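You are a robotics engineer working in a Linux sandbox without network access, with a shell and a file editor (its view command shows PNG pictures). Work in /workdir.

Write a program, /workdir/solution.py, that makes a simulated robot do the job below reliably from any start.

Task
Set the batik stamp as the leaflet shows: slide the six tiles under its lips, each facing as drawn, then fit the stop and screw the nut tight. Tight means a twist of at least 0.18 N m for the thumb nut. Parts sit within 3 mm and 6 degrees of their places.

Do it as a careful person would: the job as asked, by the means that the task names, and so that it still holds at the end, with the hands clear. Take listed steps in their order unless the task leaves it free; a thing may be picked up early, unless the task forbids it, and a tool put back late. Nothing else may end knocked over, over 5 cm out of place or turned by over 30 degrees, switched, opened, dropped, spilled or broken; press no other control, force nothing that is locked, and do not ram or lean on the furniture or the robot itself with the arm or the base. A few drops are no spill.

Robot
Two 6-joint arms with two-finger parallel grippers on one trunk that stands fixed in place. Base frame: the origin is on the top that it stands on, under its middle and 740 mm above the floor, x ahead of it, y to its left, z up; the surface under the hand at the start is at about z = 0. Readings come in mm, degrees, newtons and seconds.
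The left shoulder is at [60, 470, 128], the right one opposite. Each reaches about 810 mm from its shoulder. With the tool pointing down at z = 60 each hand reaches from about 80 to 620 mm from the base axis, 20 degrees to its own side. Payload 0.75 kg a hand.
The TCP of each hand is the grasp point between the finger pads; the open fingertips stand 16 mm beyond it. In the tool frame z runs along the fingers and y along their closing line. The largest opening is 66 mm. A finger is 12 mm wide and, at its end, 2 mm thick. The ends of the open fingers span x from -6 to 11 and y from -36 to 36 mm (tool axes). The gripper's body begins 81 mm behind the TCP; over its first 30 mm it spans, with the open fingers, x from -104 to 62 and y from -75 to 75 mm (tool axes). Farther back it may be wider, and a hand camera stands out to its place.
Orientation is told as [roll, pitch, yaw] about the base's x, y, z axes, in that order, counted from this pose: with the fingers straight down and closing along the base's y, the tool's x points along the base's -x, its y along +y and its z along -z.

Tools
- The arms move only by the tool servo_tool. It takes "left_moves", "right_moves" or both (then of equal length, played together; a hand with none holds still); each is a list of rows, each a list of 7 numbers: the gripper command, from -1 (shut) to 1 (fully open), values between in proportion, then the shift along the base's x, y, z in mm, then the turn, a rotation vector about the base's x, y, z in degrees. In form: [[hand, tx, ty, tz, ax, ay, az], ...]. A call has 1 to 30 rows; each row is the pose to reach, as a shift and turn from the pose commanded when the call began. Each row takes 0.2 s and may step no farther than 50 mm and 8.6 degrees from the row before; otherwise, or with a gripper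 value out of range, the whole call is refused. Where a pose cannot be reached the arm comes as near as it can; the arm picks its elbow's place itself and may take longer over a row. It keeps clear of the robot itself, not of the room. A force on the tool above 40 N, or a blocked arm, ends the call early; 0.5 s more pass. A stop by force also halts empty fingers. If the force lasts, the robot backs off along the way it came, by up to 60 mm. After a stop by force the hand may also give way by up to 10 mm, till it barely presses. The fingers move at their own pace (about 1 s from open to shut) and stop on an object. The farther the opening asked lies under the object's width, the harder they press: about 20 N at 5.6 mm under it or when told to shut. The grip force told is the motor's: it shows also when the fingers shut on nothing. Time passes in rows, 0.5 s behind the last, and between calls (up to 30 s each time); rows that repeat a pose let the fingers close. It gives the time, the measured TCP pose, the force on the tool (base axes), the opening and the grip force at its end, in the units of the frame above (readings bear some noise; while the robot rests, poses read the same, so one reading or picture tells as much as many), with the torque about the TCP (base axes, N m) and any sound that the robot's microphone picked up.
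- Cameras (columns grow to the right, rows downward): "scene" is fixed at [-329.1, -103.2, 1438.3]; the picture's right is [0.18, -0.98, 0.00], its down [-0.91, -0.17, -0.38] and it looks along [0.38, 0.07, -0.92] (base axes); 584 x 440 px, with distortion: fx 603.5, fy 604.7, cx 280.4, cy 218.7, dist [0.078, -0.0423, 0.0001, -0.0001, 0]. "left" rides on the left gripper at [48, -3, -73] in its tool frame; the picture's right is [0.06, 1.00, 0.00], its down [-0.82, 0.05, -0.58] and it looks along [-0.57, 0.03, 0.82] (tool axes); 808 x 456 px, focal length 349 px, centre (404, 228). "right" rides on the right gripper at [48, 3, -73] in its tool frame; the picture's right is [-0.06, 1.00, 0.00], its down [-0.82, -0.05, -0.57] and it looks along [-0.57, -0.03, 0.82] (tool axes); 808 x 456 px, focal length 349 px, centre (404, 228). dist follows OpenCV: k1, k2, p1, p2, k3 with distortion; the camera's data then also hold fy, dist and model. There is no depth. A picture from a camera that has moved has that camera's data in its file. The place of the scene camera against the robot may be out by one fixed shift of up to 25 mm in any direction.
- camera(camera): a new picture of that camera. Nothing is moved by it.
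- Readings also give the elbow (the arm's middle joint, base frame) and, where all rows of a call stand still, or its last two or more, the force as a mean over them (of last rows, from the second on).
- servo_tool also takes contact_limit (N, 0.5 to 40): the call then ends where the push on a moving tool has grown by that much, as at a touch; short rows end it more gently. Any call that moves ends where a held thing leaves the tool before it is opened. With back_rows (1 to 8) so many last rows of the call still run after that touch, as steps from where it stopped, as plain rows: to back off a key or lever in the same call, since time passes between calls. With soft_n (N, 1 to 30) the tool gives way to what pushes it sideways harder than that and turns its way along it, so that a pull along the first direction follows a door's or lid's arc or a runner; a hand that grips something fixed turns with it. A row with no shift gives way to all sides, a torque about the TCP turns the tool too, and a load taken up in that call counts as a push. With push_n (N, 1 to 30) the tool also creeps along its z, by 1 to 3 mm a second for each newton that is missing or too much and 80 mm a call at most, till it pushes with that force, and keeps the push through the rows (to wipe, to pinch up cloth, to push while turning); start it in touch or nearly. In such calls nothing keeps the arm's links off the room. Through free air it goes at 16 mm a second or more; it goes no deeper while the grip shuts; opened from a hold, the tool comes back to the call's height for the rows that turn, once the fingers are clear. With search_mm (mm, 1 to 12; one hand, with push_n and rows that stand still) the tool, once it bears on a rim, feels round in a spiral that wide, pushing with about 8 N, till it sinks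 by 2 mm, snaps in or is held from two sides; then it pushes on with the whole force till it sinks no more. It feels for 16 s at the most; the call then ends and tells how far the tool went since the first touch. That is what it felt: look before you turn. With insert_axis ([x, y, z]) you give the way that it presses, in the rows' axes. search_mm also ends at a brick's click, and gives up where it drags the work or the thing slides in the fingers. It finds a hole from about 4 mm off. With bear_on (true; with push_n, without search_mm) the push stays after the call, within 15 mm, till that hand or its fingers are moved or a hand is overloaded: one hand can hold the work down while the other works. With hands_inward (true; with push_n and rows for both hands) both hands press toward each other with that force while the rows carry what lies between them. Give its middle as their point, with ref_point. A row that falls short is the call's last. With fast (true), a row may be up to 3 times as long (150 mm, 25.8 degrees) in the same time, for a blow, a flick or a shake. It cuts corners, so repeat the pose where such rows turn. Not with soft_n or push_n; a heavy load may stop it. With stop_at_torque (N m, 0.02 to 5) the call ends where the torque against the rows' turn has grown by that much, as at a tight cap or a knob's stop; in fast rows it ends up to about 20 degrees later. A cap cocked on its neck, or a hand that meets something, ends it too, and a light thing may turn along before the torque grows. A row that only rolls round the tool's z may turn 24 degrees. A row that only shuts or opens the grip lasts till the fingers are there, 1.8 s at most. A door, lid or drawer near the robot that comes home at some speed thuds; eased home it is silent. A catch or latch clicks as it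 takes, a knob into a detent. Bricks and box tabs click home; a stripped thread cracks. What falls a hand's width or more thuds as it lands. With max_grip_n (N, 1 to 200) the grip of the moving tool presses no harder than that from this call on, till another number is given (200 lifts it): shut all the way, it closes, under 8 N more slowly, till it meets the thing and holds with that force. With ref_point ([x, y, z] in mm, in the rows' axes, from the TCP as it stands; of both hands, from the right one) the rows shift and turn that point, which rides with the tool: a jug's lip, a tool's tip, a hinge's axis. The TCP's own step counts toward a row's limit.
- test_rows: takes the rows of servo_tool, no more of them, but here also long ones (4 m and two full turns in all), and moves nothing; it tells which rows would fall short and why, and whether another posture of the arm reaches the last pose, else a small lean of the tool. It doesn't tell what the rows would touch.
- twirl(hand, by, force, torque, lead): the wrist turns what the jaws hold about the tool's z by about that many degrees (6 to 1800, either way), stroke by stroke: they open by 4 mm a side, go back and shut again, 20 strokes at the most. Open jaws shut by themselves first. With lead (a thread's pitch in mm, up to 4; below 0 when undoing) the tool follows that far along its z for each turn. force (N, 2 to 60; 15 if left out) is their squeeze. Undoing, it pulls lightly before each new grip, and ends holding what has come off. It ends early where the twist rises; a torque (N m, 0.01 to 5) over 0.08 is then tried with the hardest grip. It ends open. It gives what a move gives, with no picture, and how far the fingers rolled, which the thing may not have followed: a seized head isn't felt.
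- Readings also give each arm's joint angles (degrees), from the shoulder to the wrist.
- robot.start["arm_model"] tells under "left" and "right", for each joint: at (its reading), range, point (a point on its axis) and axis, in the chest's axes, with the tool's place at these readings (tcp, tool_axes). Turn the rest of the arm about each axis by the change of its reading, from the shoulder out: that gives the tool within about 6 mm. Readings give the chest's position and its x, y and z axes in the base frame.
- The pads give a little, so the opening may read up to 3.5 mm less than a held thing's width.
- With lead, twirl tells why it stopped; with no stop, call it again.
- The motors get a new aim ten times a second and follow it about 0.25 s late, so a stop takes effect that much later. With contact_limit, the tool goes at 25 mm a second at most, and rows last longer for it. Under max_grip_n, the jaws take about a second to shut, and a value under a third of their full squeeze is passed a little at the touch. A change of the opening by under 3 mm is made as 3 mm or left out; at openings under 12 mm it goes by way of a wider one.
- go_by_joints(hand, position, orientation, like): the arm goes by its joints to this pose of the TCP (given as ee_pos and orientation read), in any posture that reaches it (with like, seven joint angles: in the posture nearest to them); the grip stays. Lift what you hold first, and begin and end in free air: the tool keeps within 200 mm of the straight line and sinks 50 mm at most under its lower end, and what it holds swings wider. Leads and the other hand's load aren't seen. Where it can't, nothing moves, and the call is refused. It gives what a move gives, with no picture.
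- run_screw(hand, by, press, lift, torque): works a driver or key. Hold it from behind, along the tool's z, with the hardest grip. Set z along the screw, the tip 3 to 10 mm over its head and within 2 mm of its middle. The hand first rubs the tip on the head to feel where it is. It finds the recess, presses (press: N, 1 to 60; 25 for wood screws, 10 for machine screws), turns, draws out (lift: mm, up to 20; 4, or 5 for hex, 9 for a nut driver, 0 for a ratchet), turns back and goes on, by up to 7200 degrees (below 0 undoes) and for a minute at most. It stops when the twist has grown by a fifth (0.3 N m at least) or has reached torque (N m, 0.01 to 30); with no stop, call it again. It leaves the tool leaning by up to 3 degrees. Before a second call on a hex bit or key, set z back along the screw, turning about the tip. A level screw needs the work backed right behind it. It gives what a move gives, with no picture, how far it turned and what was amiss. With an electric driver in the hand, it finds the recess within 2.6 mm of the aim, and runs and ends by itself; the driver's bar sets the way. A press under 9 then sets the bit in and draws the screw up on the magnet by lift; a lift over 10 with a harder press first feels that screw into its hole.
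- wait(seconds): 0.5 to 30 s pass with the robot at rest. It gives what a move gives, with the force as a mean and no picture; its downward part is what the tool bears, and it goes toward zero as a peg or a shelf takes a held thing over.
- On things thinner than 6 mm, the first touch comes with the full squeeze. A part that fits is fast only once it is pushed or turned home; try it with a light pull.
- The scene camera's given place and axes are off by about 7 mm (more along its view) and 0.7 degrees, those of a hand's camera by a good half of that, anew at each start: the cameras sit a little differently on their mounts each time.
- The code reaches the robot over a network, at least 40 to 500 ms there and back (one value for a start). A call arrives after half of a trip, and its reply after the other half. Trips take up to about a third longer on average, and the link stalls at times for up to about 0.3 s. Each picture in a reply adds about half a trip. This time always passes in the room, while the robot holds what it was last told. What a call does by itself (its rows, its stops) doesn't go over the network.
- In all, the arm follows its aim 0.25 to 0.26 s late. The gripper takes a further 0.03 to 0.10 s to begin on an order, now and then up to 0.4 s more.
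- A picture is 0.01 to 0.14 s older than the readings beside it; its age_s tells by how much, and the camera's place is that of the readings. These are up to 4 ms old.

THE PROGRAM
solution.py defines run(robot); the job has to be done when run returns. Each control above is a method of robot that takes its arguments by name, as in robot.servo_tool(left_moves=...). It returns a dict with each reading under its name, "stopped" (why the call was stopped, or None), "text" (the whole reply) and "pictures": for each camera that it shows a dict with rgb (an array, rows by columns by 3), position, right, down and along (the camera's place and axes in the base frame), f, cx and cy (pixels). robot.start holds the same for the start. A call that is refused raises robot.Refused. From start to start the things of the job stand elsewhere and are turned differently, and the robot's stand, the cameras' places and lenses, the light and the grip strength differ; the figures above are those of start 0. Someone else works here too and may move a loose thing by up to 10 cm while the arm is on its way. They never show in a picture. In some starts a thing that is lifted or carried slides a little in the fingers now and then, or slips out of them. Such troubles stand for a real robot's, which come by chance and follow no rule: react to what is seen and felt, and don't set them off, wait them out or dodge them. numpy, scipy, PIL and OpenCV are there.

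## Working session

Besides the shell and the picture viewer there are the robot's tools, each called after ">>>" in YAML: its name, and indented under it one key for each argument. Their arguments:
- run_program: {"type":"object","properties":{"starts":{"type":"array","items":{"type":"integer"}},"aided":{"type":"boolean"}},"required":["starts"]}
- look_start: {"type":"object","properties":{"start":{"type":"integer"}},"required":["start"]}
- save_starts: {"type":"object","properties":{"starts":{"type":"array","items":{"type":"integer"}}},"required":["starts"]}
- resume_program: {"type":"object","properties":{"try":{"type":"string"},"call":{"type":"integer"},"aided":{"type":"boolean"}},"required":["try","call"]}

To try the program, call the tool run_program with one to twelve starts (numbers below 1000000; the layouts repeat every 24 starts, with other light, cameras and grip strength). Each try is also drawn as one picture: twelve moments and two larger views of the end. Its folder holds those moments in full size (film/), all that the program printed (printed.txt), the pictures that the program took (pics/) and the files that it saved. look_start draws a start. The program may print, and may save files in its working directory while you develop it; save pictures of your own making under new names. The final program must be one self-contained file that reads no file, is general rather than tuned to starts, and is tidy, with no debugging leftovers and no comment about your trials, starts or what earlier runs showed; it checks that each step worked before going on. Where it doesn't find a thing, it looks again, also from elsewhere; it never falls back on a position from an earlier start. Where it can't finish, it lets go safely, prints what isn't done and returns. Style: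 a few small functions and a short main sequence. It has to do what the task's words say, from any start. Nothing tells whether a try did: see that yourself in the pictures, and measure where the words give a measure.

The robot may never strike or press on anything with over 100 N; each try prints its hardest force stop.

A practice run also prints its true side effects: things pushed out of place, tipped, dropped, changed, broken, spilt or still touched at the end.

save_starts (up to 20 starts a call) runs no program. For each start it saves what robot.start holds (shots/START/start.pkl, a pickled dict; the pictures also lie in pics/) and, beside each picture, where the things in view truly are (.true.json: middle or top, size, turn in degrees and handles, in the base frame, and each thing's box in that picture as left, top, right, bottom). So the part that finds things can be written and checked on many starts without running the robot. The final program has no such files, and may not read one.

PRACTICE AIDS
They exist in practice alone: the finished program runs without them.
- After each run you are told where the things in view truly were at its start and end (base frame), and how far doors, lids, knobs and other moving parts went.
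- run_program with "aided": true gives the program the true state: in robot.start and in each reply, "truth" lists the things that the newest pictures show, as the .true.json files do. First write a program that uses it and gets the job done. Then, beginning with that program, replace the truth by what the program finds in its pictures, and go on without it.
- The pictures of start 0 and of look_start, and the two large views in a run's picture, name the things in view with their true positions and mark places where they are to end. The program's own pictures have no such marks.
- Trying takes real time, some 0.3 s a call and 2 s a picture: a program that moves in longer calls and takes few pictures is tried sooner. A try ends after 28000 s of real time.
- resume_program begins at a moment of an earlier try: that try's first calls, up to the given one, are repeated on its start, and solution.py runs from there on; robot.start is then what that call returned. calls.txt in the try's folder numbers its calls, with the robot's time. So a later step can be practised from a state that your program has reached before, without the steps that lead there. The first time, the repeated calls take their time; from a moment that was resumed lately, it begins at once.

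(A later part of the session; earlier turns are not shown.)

```bash
cd /workdir && ls && wc -l src/*
```

```text
body.pkl
build.py
cams.pkl
crop.py
dev
ed.py
fobs.pkl
layouts.pkl
lib.py
mont.py
old
ov.py
pics
resume.py
runs
scams.pkl
shots
show.py
sim.py
sim2.py
solution.py
src
start0
summ.py
t1.py
t10.py
t11.py
t12.py
t13.py
t14.py
t15.py
t16.py
t17.py
t18.py
t19.py
t2.py
t20.py
t21.py
t3.py
t4.py
t5.py
t6.py
t7.py
t8.py
t9.py
v
zo.py
  106 src/a_geom.py
  168 src/b_shapes.py
  181 src/c_view.py
  158 src/d_arm.py
  110 src/e_bench.py
  192 src/f_plan.py
  224 src/g_look.py
  313 src/h_job.py
 1452 total
```

```bash
cd /workdir && cat src/a_geom.py src/b_shapes.py src/c_view.py
```

```text
"""Sets the batik stamp: six tiles under the lips, then the stop, then the thumb nut.

The hand cameras measure the stamp, the fingers and each part by fitting their outlines. These
measurements also calibrate the arms. Lengths are in mm, poses are 4 x 4 matrices.
"""
import functools
import itertools
from dataclasses import dataclass, replace

import cv2
import numpy as np
from numpy.linalg import inv, norm
from scipy.spatial.transform import Rotation

# Heights over the table and places along the stamp, from its middle toward the stud.
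FLOOR, RAIL_TOP, STOP_TOP, THREAD_TOP, STUD_TOP = 67.0, 71.0, 76.5, 81.5, 87.0
END_WALL, SEAT, ENTRY, STUD = -117.0, 48.0, 83.0, 105.0
TILE, HOLE = 30.0, 12.0
TABLE = np.array([[-100, -590], [620, 590]])    # the corners of the robot's work area
SHOULDER = {"left": np.array([60.0, 470.0, 128.0]), "right": np.array([60.0, -470.0, 128.0])}
UPPER_ARM, CRANK, FOREARM, HAND, TIP = np.hypot(60, 300), np.arctan2(60, 300), 300.0, 199.8, 16.0
LIMITS = np.array([[-170, -100, 24, -170, 13, -173], [170, 68, 172, 170, 121, 173]])


class Failed(Exception):
    """A step did not work."""


# ---------------------------------------------------------------- poses and kinematics

def shift(x=0.0, y=0.0, z=0.0):
    pose = np.eye(4)
    pose[:3, 3] = x, y, z
    return pose


def turn(axis, degrees):
    pose = np.eye(4)
    i, j = {"x": (1, 2), "y": (2, 0), "z": (0, 1)}[axis]
    c, s = np.cos(np.radians(degrees)), np.sin(np.radians(degrees))
    pose[i, i], pose[i, j], pose[j, i], pose[j, j] = c, -s, s, c
    return pose


def flat(x, y, yaw, z=0.0):
    return shift(x, y, z) @ turn("z", yaw)


def yaw_of(pose):
    return np.degrees(np.arctan2(pose[1, 0], pose[0, 0]))


def apply(pose, points):
    return np.asarray(points, float) @ pose[:3, :3].T + pose[:3, 3]


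def as_pose(step):
    """The pose of a shift and a rotation vector in degrees."""
    pose = shift(*step[:3])
    pose[:3, :3] = cv2.Rodrigues(np.radians(step[3:]))[0]
    return pose


def as_step(pose):
    return np.r_[pose[:3, 3], Rotation.from_matrix(pose[:3, :3]).as_rotvec(degrees=True)]


DOWN = turn("y", 180)


def links(side, q):
    """The elbow's, the wrist's and the tool's pose at joint angles q."""
    upper = shift(*SHOULDER[side]) @ turn("z", q[0]) @ turn("y", q[1])
    elbow = upper @ shift(UPPER_ARM * np.sin(CRANK), 0, UPPER_ARM * np.cos(CRANK)) @ turn("y", q[2])
    wrist = elbow @ shift(z=FOREARM) @ turn("z", q[3]) @ turn("y", q[4])
    return elbow, wrist, wrist @ turn("z", q[5]) @ shift(z=HAND)


def forward(side, q):
    return links(side, q)[2]


def inverse(side, pose):
    """The joint angles, elbow up, that give a tool pose; NaN where it is out of reach."""
    wrist = apply(pose, (0, 0, -HAND)) - SHOULDER[side]
    far = norm(wrist)
    if not 60 < far < UPPER_ARM + FOREARM:
        return np.full(6, np.nan)
    waist = np.arctan2(wrist[1], wrist[0])
    lift = np.arccos((UPPER_ARM**2 + far**2 - FOREARM**2) / (2 * UPPER_ARM * far))
    bend = np.arccos((UPPER_ARM**2 + FOREARM**2 - far**2) / (2 * UPPER_ARM * FOREARM))
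    q = np.degrees([waist, np.arctan2(norm(wrist[:2]), wrist[2]) - lift - CRANK, np.pi - bend + CRANK])
    m = (turn("z", q[0]) @ turn("y", q[1] + q[2])).T @ pose
    return np.r_[q, np.degrees([np.arctan2(m[1, 2], m[0, 2]), np.arccos(np.clip(m[2, 2], -1, 1)),
                                np.arctan2(m[2, 1], -m[2, 0])])]


def within_limits(q, margin=0.0):
    return (q > LIMITS[0] + margin).all() and (q < LIMITS[1] - margin).all()


def slopes(function, x, step=1e-3):
    """The Jacobian of a function at x."""
    here = function(x)
    return np.array([function(x + step * unit) - here for unit in np.eye(len(x))]).T / step


# ---------------------------------------------------------------- models of the things

UP = np.array([0.0, 0.0, 1.0])
# Weights of red, green and blue that are larger on the thing than next to it.
BRASS, COPPER, STEEL, RED, BLACK = (0, 1, -1), (1, 0, -1), (-1, 0, 1), (1, -1, 0), (-0.33, -0.33, -0.33)


class Shape:
    """Samples along edges, and solid boxes (pose, half sizes) that may hide them.

    A sample shows where its own face looks at the camera and the other doesn't.
    """

    def __init__(self, rows, solids=()):
        self.points, self.along, self.own, self.other, self.colour = np.array(rows, float).swapaxes(0, 1)
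        self.solids, self.brass = solids, (self.colour == BRASS).all(1)
        self.black = (self.colour == BLACK).all(1).any()

    def moved(self, pose):
        ways = (way @ pose[:3, :3].T for way in (self.along, self.own, self.other))
        rows = np.stack([apply(pose, self.points), *ways, self.colour], 1)
        return Shape(rows, [(pose @ at, half) for at, half in self.solids])


def edge(a, b, colour, own=UP, other=None, pitch=1.5):
    """The samples from a to b, with the own face on their left."""
    a, b = np.array(a, float), np.array(b, float)
    length = norm(b - a)
    count = max(1, int(length / pitch))
    other = -np.asarray(own) if other is None else other
    return [(a + (b - a) * (i + 1) / (count + 1), (b - a) / length, own, other, colour) for i in range(count)]


def twin_edges(a, b, *how):
    """An edge and its mirror image across y = 0."""
    return edge(a, b, *how) + edge(np.multiply(b, (1, -1, 1)), np.multiply(a, (1, -1, 1)), *how)


def ring(corners, z, colour, pitch=1.5):
    """The rim of a level face whose corners run anticlockwise."""
    return [row for a, b in zip(corners, np.roll(corners, -1, 0))
            for row in edge((*a, z), (*b, z), colour, pitch=pitch)]


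def prism(corners, low, high, colour, pitch=1.5):
    """The silhouette of an upright convex prism."""
    rows, after = [], np.roll(corners, -1, 0)
    faces = [np.r_[b[1] - a[1], a[0] - b[0], 0] for a, b in zip(corners, after)]
    for i, (a, b) in enumerate(zip(corners, after)):
        for start, end, own, other in (((*a, high), (*b, high), UP, faces[i]),
                                       ((*a, low), (*b, low), faces[i], -UP),
                                       ((*a, high), (*a, low), faces[i], faces[i - 1])):
            rows += edge(start, end, colour, own, other, pitch) + edge(end, start, colour, other, own, pitch)
    return rows


def oblong(x, y, cut=0.0):
    corners = [(x, y - cut), (x - cut, y), (cut - x, y), (-x, y - cut)] if cut else [(x, y), (-x, y)]
    return corners + [(-a, -b) for a, b in corners]


def oval(x, a, b, yaw=0, count=14):
    angles = np.linspace(0, 2 * np.pi, count, endpoint=False)
    a, b = np.array([a, b]) / np.cos(np.pi / count)
    return apply(turn("z", yaw), np.c_[x + a * np.cos(angles), b * np.sin(angles), 0 * angles])[:, :2]


def stamp_shape(start):
    """The brass end wall, rails and lips and the stud, from a place along the stamp on."""
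    rows = ring([(END_WALL, -26), (END_WALL, 26), (-125, 26), (-125, -26)], 75, BRASS, 2)
    rows += prism(oval(STUD, 3, 3, count=16), FLOOR, STUD_TOP - 1.5, STEEL)
    rail = [(68, 21.1, RAIL_TOP), (125, 21.1, RAIL_TOP), (125, 26, RAIL_TOP), (68, 26, RAIL_TOP)]
    lip = [(-114, 15.4, 73.2), (60.1, 15.4, 73.2), (64.1, 16.6, 73.2), (64.1, 21, 73.2)]
    for a, b in (*zip(rail, rail[1:]), *zip(lip, lip[1:]), ((63, 26, 73.2), (-114, 26, 73.2))):
        rows += twin_edges(a, b, BRASS, UP, -UP, 0.7 if norm(np.subtract(a, b)) < 9 else 2)
    return Shape([row for row in rows if row[0][0] > start])


def finger_shape():
    """The ends of the fully open fingers, in the tool's frame."""
    lines = [((-1.6, 33, TIP), (-6.9, 33.5, -10)), ((8.4, 33, TIP), (-1.6, 33, TIP)), ((11.1, 43.7, 0), (8.4, 34, TIP))]
    return Shape([row for a, b in lines for row in twin_edges(a, b, BLACK, -UP)])


def tile_shape(paint, rims):
    """A painted block on a brass foot, with a raised copper design."""
    design = [row for rim in rims for row in ring(np.array(rim), 29, COPPER, 1.0)]
    rows = prism(oblong(15, 20, 2), 0, 3, BRASS, 2.5) + prism(oblong(14.65, 14.65), 3, 26, paint) + design
    return Shape(rows, [(shift(z=1.5), (13.9, 18.9, 1.3)), (shift(z=14.5), (14.5, 14.5, 11.3))])


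def nut_shape():
    """A twelve-pointed star of two hexagons over a hidden collar, with a dark hole."""
    star = [row for yaw in (0, 30) for row in prism(oval(0, 11.26, 11.26, yaw, 6), 3, 13, BLACK, 1.2)]
    hole = ring(oval(0, 3.18, 3.18, count=20)[::-1], 13, np.negative(BLACK))
    return Shape([row for row in star if norm(row[0][:2]) > 11.7 and not row[1][2]] + hole)


@dataclass(frozen=True, eq=False)
class Kind:
    """A kind of part: how it looks, how it is gripped and how it can lie."""
    name: str
    shape: Shape
    colour: tuple                   # hue, its range, least saturation, greatest value; none for black
    alike: int = 360                # the turn after which it is the same again
    half: tuple = (15, 20, 14.5)    # half sizes
    width: float = 30               # between the fingers
    grip_at: float = 12             # height of the fingertips over its foot
    falls: tuple = ((90, 0, 15), (90, 180, 15), (103, 90, 17), (103, 270, 17), (180, 90, 14.5))

    def span(self, grasp):
        """Its width between the fingers of a tool at this pose in its frame."""
        return 2 * self.half[0] if abs(grasp[0, 1]) > 0.7 else self.width

    def fallen(self):
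        """Its shapes when it has fallen over toward x, each from a lean, a spin and its middle's height."""
        return [self.shape.moved(shift(z=z) @ turn("y", lean) @ flat(0, 0, spin, -self.half[2]))
                for lean, spin, z in self.falls]


FISH_RIM = [*np.roll(oval(3.5, 9.5, 6.8, count=20), 9, 0)[:-1], (-13, 8), (-10.5, 0), (-13, -8)]
SHOOT_RIMS = [[(0, 13.3), (-12.2, -12), (12.2, -12)], [(0, 1.8), (4.3, -7), (-4.3, -7)]]
PETALS = [oval(8.3, 4.7, 3.1, yaw, 10) for yaw in range(0, 360, 60)]
STOP_RIMS = prism(oblong(28.7, 19.7, 2), 0, 10, RED) + ring(oval(HOLE, 3.5, 3.5, count=20)[::-1], 10, RED)
SHOOT = Kind("shoot tile", tile_shape((-1, 1, 0), SHOOT_RIMS), (130, 45, 0.2, 170))
FLOWER = Kind("flower tile", tile_shape((0, -1, 1), PETALS), (275, 28, 0.25, 170), 180)
FISH = Kind("fish tile", tile_shape((-1, 0, 1), [FISH_RIM]), (225, 18, 0.35, 140))
STOP = Kind("stop", Shape(STOP_RIMS), (0, 10, 0.55, 400), 360, (29, 20, 5), 40, 4, ())
NUT = Kind("nut", nut_shape(), (), 30, (13, 13, 6.5), 26, 3, ((90, 0, 12.5),))
TILES, FOOT_COLOUR = (FLOWER, SHOOT, FISH), (45, 9, 0.5, 400)
KINDS = (NUT, *TILES, STOP)
STAMP, MOUTH, FINGERS = stamp_shape(-130), stamp_shape(-20), finger_shape()
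# The leaflet's design from the closed end on: each tile with its turn against the stamp, whose
# x runs toward the stud. A fish looks along its own x, a shoot points along its own y.
DESIGN = [(SHOOT, 0), (FLOWER, 0), (FISH, 0), (FISH, 180), (FLOWER, 0), (SHOOT, 180)]
LEAFLET_FACE, LEAFLET_BACK = shift(y=-96) @ turn("x", 62.5), shift(y=96) @ turn("x", 102)


def stamp_probes():
    """Points (x, y, z, weight) on the stamp's orange top and around it."""
    along = [(x, y, 70, 1 if abs(y) < 20 else -1) for x in range(-120, 121, 20) for y in (-38, -18, 0, 18, 38)]
    return np.array(along + [(x, y, 70, -2) for x in (-135, 135) for y in (-18, 0, 18)], float)


def leaflet_probes():
    """Points (x, y, z, weight) on the leaflet's three rows of pictures and on the paper between."""
    spans = [(220, -195, -120), (220, -60, 200), (133, -195, 75), (133, 110, 165),
             (50, -195, -145), (50, -60, 35), (50, 65, 195)]
    rows = [(u, v, 0, 1) for v, a, b in spans for u in np.linspace(a, b, (b - a) // 18 + 1)]
    rows += [(u, v, 0, -0.65) for v in (12, 92, 168, 252) for u in range(-190, 200, 20)]
    rows = np.array(rows + [(u, v, 0, -2) for u, v in ((-118, 50), (50, 50), (195, 133), (-100, 220))])
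    return np.c_[apply(LEAFLET_FACE, rows[:, :3]), rows[:, 3]]


@functools.cache
def hand_points(gap):
    """Points on the fingers, the gripper's body and the camera, in the tool's frame."""
    levels = np.array([(16, -2, 9, 2), (0, -7, 12, 11), (-40, -22, 28, 25), (-80, -30, 30, 25)], float)
    points = []
    for z in (16, 8, 0, -10, -20, -30, -42, -55, -68):
        back, front, thick = (np.interp(-z, -levels[:, 0], column) for column in levels.T[1:])
        points += [(x, s * (gap / 2 + y), z) for x in np.linspace(back, front, 3) for y in (0, thick) for s in (-1, 1)]
    points += itertools.product((-30, 0, 30), np.linspace(-75, 75, 7), (-81, -105))
    points += itertools.product((40, 62), (-12, 12), (-65, -95))
    points += itertools.product((-115, -88, -60), (-25, 0, 25), (-95, -135))
    points += itertools.product((-30, 30), (-30, 30), (-130, -160, -190))
    return np.array(points, float)

# ---------------------------------------------------------------- pictures

@dataclass
class Fit:
    """A thing's pose in the camera, how well its outline matched and the pose's information matrix."""
    pose: np.ndarray
    matched: int
    share: float
    info: np.ndarray

    @property
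    def score(self):
        return self.matched * self.share**3


class View:
    """A picture, balanced so that the grey of the table is 150, with its camera's model."""

    def __init__(self, picture):
        rgb = picture["rgb"].astype(np.float32)
        some = rgb[::5, ::5].reshape(-1, 3)
        top = some.max(1)
        pale = some[(top > 70) & (top < 253) & (some.min(1) > 0.7 * top)]
        grey = np.median(pale, 0) if len(pale) > 50 else np.full(3, 150.0)
        self.rgb = cv2.GaussianBlur(rgb * (150 / grey).astype(np.float32), (0, 0), 0.7)
        self.hue, self.sat, self.value = cv2.split(cv2.cvtColor(self.rgb, cv2.COLOR_RGB2HSV))
        black = ((self.value < 92) & ((self.sat - 0.12) * self.value < 4)).astype(np.uint8)
        self.black = cv2.morphologyEx(black, cv2.MORPH_OPEN, np.ones((5, 5), np.uint8))
        self.covered = cv2.dilate(self.black, np.ones((7, 7), np.uint8))
        self.lively = cv2.merge([np.minimum(self.value * (1 + 1.5 * self.sat), 135)] * 3)
        self.focal = np.array([picture["f"], picture.get("fy", picture["f"])])
        self.centre = np.array([picture["cx"], picture["cy"]]) - 0.5
        self.k1, self.k2 = picture.get("dist", (0, 0))[:2]
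        self.pose = shift(*picture["position"])
        axes = np.array([picture["right"], picture["down"], picture["along"]]).T
        self.pose[:3, :3] = Rotation.from_matrix(axes).as_matrix()

    def bulge(self, rays):
        square = np.minimum((rays**2).sum(-1, keepdims=True), 1.0)
        return 1 + self.k1 * square + self.k2 * square**2

    def pixels(self, points):
        """Where points, given in the camera's frame, are in the picture."""
        rays = points[..., :2] / np.maximum(points[..., 2:], 1.0)
        return rays * self.bulge(rays) * self.focal + self.centre

    def where(self, points):
        """Where points, given in the base frame, are in the picture."""
        return self.pixels(apply(inv(self.pose), points))

    def on_level(self, pixels, z):
        """The points at height z that these pixels show."""
        rays = (np.asarray(pixels, float) - self.centre) / self.focal
        rays = rays / self.bulge(rays / self.bulge(rays))
        rays = np.concatenate([rays, np.ones_like(rays[..., :1])], -1) @ self.pose[:3, :3].T
        return self.pose[:3, 3] + rays * (z - self.pose[2, 3]) / np.minimum(rays[..., 2:], -1e-3)

    def lookup(self, image, pixels, outside=0):
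        column, row = np.moveaxis(np.rint(pixels).astype(int), -1, 0)
        height, width = image.shape[:2]
        inside = (column > 2) & (column < width - 3) & (row > 2) & (row < height - 3)
        return np.where(inside, image[row * inside, column * inside], outside)

    def in_sight(self, shape, pose, blockers):
        """The samples of a shape's outline that the camera can see at this pose."""
        eye, points = inv(pose)[:3, 3], apply(pose, shape.points)
        seen = (((eye - shape.points) * shape.own).sum(1) > 0) & (((eye - shape.points) * shape.other).sum(1) < 0)
        seen &= ~hidden(eye, shape.points, shape.solids)
        cover = self.covered * (not shape.black)
        seen &= (points[:, 2] > 20) & (self.lookup(cover, self.pixels(points), 1) == 0)
        return np.flatnonzero(seen & ~hidden(np.zeros(3), points, blockers))

    def edges(self, shape, chosen, pose, reach):
        """For each chosen sample the best edge within reach pixels: its place, normal and validity."""
        here = self.pixels(apply(pose, shape.points[chosen]))
        along = self.pixels(apply(pose, shape.points[chosen] + 0.1 * shape.along[chosen])) - here
        along /= norm(along, axis=1, keepdims=True) + 1e-9
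        out = np.c_[-along[:, 1], along[:, 0]]
        steps = np.arange(-reach - 1, reach + 1.01, 0.5)
        grid = here[:, None] + steps[None, :, None] * out[:, None]
        image = self.lively if shape.black else self.rgb
        colours = sum(cv2.remap(image, (grid + k * along[:, None]).astype(np.float32), None,
                                cv2.INTER_LINEAR, borderMode=cv2.BORDER_REPLICATE) for k in (-1, 0, 1))
        profile = (colours * shape.colour[chosen, None]).sum(2) / 3
        drop, steps = profile[:, :-2] - profile[:, 2:], steps[1:-1]
        peaks = (drop[:, 1:-1] >= drop[:, :-2]) & (drop[:, 1:-1] > drop[:, 2:])
        peaks &= ~shape.brass[chosen, None] | (3 * profile > 0.25 * colours[..., 0])[:, :-4]
        score = drop[:, 1:-1] * peaks * np.exp(-0.5 * (steps[1:-1] / reach) ** 2)
        best = score.argmax(1) + 1
        a, b, c = (drop[np.arange(len(best)), best + k] for k in (-1, 0, 1))
        found = here + out * (steps[best] + 0.25 * (a - c) / np.minimum(a - 2 * b + c, -1e-6))[:, None]
        return found, out, score.max(1) > 3.5

    def fit(self, shape, pose, guess, spread, reaches, blockers):
        """Fits a shape's outline from a pose on. The guess is good to spread (mm and degrees, own axes)."""
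        prior = np.diag(1 / np.square(np.asarray(spread, float)))
        for reach in reaches:
            chosen = self.in_sight(shape, pose, blockers)
            if len(chosen) < 8:
                return Fit(guess, 0, 0.0, np.zeros((6, 6)))
            found, out, valid = self.edges(shape, chosen, pose, reach)
            points, found, out = shape.points[chosen][valid], found[valid], out[valid]
            for _ in range(3):
                seen = apply(pose, points)
                miss = ((found - self.pixels(seen)) * out).sum(1)
                depth = np.maximum(seen[:, 2:], 1.0)
                pull = np.c_[out, -(out * seen[:, :2]).sum(1)[:, None] / depth] * self.focal[0] / depth
                pull = pull @ pose[:3, :3]
                slope = np.c_[pull, np.radians(np.cross(points, pull))]
                weight = (2.0 / reach / (1 + (4 * miss / reach) ** 2)) ** 2
                info = slope.T @ (slope * weight[:, None])
                step = slope.T @ (weight * miss) - prior @ as_step(inv(guess) @ pose)
                pose = pose @ as_pose(np.linalg.solve(info + prior, step))
        matched = int((abs(miss) < 0.9).sum())
        return Fit(pose, matched, matched / len(chosen), info)

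    def best_fit(self, shape, guesses, spread, reaches=(16, 10, 6, 4, 3, 2, 2), blockers=(), anchored=False):
        """The best fit from several guesses. Anchored, what the picture leaves open stays as in the first."""
        fits = [self.fit(shape, guess, guesses[0] if anchored else guess, spread, reaches, blockers) for guess in guesses]
        return max(fits, key=lambda fit: fit.score)

    def locate(self, probes, mask, cell=5, rim=50):
        """The standing pose at which weighted probes best cover a mask, and how well they do."""
        grid = np.moveaxis(np.mgrid[-550:900:cell, -700:700:cell], 0, -1)
        mask = cv2.GaussianBlur(mask.astype(np.float32), (0, 0), 1.0)
        maps = {z: self.lookup(mask, self.where(np.dstack([grid, np.full(grid.shape[:2], z)])))
                for z in set(probes[:, 2])}
        found = []
        for yaw in range(0, 360, 2):
            cells = np.rint(apply(turn("z", yaw), probes[:, :3])[:, :2] / cell).astype(int)
            score = sum(weight * maps[z][rim + i:i - rim, rim + j:j - rim]
                        for (i, j), (z, weight) in zip(cells, probes[:, 2:].tolist()))
            i, j = np.unravel_index(score.argmax(), score.shape)
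            found.append((flat(*grid[rim + i, rim + j], yaw), score[i, j] / np.maximum(probes[:, 3], 0).sum()))
        return max(found, key=lambda pair: pair[1])

    def orange(self):
        r, g, b = np.moveaxis(self.rgb, -1, 0)
        return (b < 0.55 * r) & (g > 0.38 * r) & (g < 0.9 * r) & (r > 50)

    def printed(self):
        return (self.sat > 0.22) & (self.black == 0)

    def stark(self, outline):
        """Whether a dark patch is a round thing and no shadow."""
        centre, sides, _ = cv2.minAreaRect(outline)
        inner, outer = (np.median(self.lookup(self.value, centre + k * (outline[:, 0] - centre))) for k in (0.6, 1.5))
        return inner < 0.62 * outer and cv2.contourArea(outline) > 0.65 * np.prod(sides)

    def patches(self, hue, hue_range, least, brightest):
        near = abs((self.hue - hue + 180) % 360 - 180) < hue_range
        mask = (near & (self.sat > least) & (self.value < brightest) & (self.black == 0)).astype(np.uint8)
        return cv2.morphologyEx(mask, cv2.MORPH_CLOSE, np.ones((5, 5), np.uint8))

    def blobs(self, kind, level=0.0, upended=False):
        """Where at this level there are patches of a kind's colour and size, and how vague each is."""
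        mask = self.patches(*kind.colour) if kind.colour else self.black
        if upended and kind in TILES:
            mask = mask | cv2.morphologyEx(self.patches(*FOOT_COLOUR), cv2.MORPH_OPEN, np.ones((15, 15), np.uint8))
        for outline in cv2.findContours(mask, cv2.RETR_EXTERNAL, cv2.CHAIN_APPROX_NONE)[0]:
            centre, sides, _ = cv2.minAreaRect(outline)
            spot = self.on_level(centre, level + 1.2 * kind.half[2])
            depth = apply(inv(self.pose), spot)[2]
            sides = (np.array(sides) + 1) * depth / self.focal[0] / kind.width
            if 0 < depth < 720 and sides.min() > 0.55 and 0.8 < sides.max() < 2.2 and (kind.colour or self.stark(outline)):
                cut_off = kind.colour and self.lookup(self.covered, outline[:, 0], 1).mean() > 0.12
                yield spot, max(300, norm(spot - self.pose[:3, 3])) + 300 * bool(cut_off)


def hidden(eye, points, boxes):
    """Which sight lines from the eye to the points pass through one of the boxes (pose, half sizes)."""
    blocked = np.zeros(len(points), bool)
    for pose, half in boxes:
        start = apply(inv(pose), eye)
        way = apply(inv(pose), points) - start
        way[abs(way) < 1e-6] = 1e-6
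        a, b = (-np.asarray(half) - start) / way, (np.asarray(half) - start) / way
        enter, leave = np.minimum(a, b).max(-1), np.maximum(a, b).min(-1)
        blocked |= (enter < leave) & (enter < 1) & (leave > 0)
    return blocked
```

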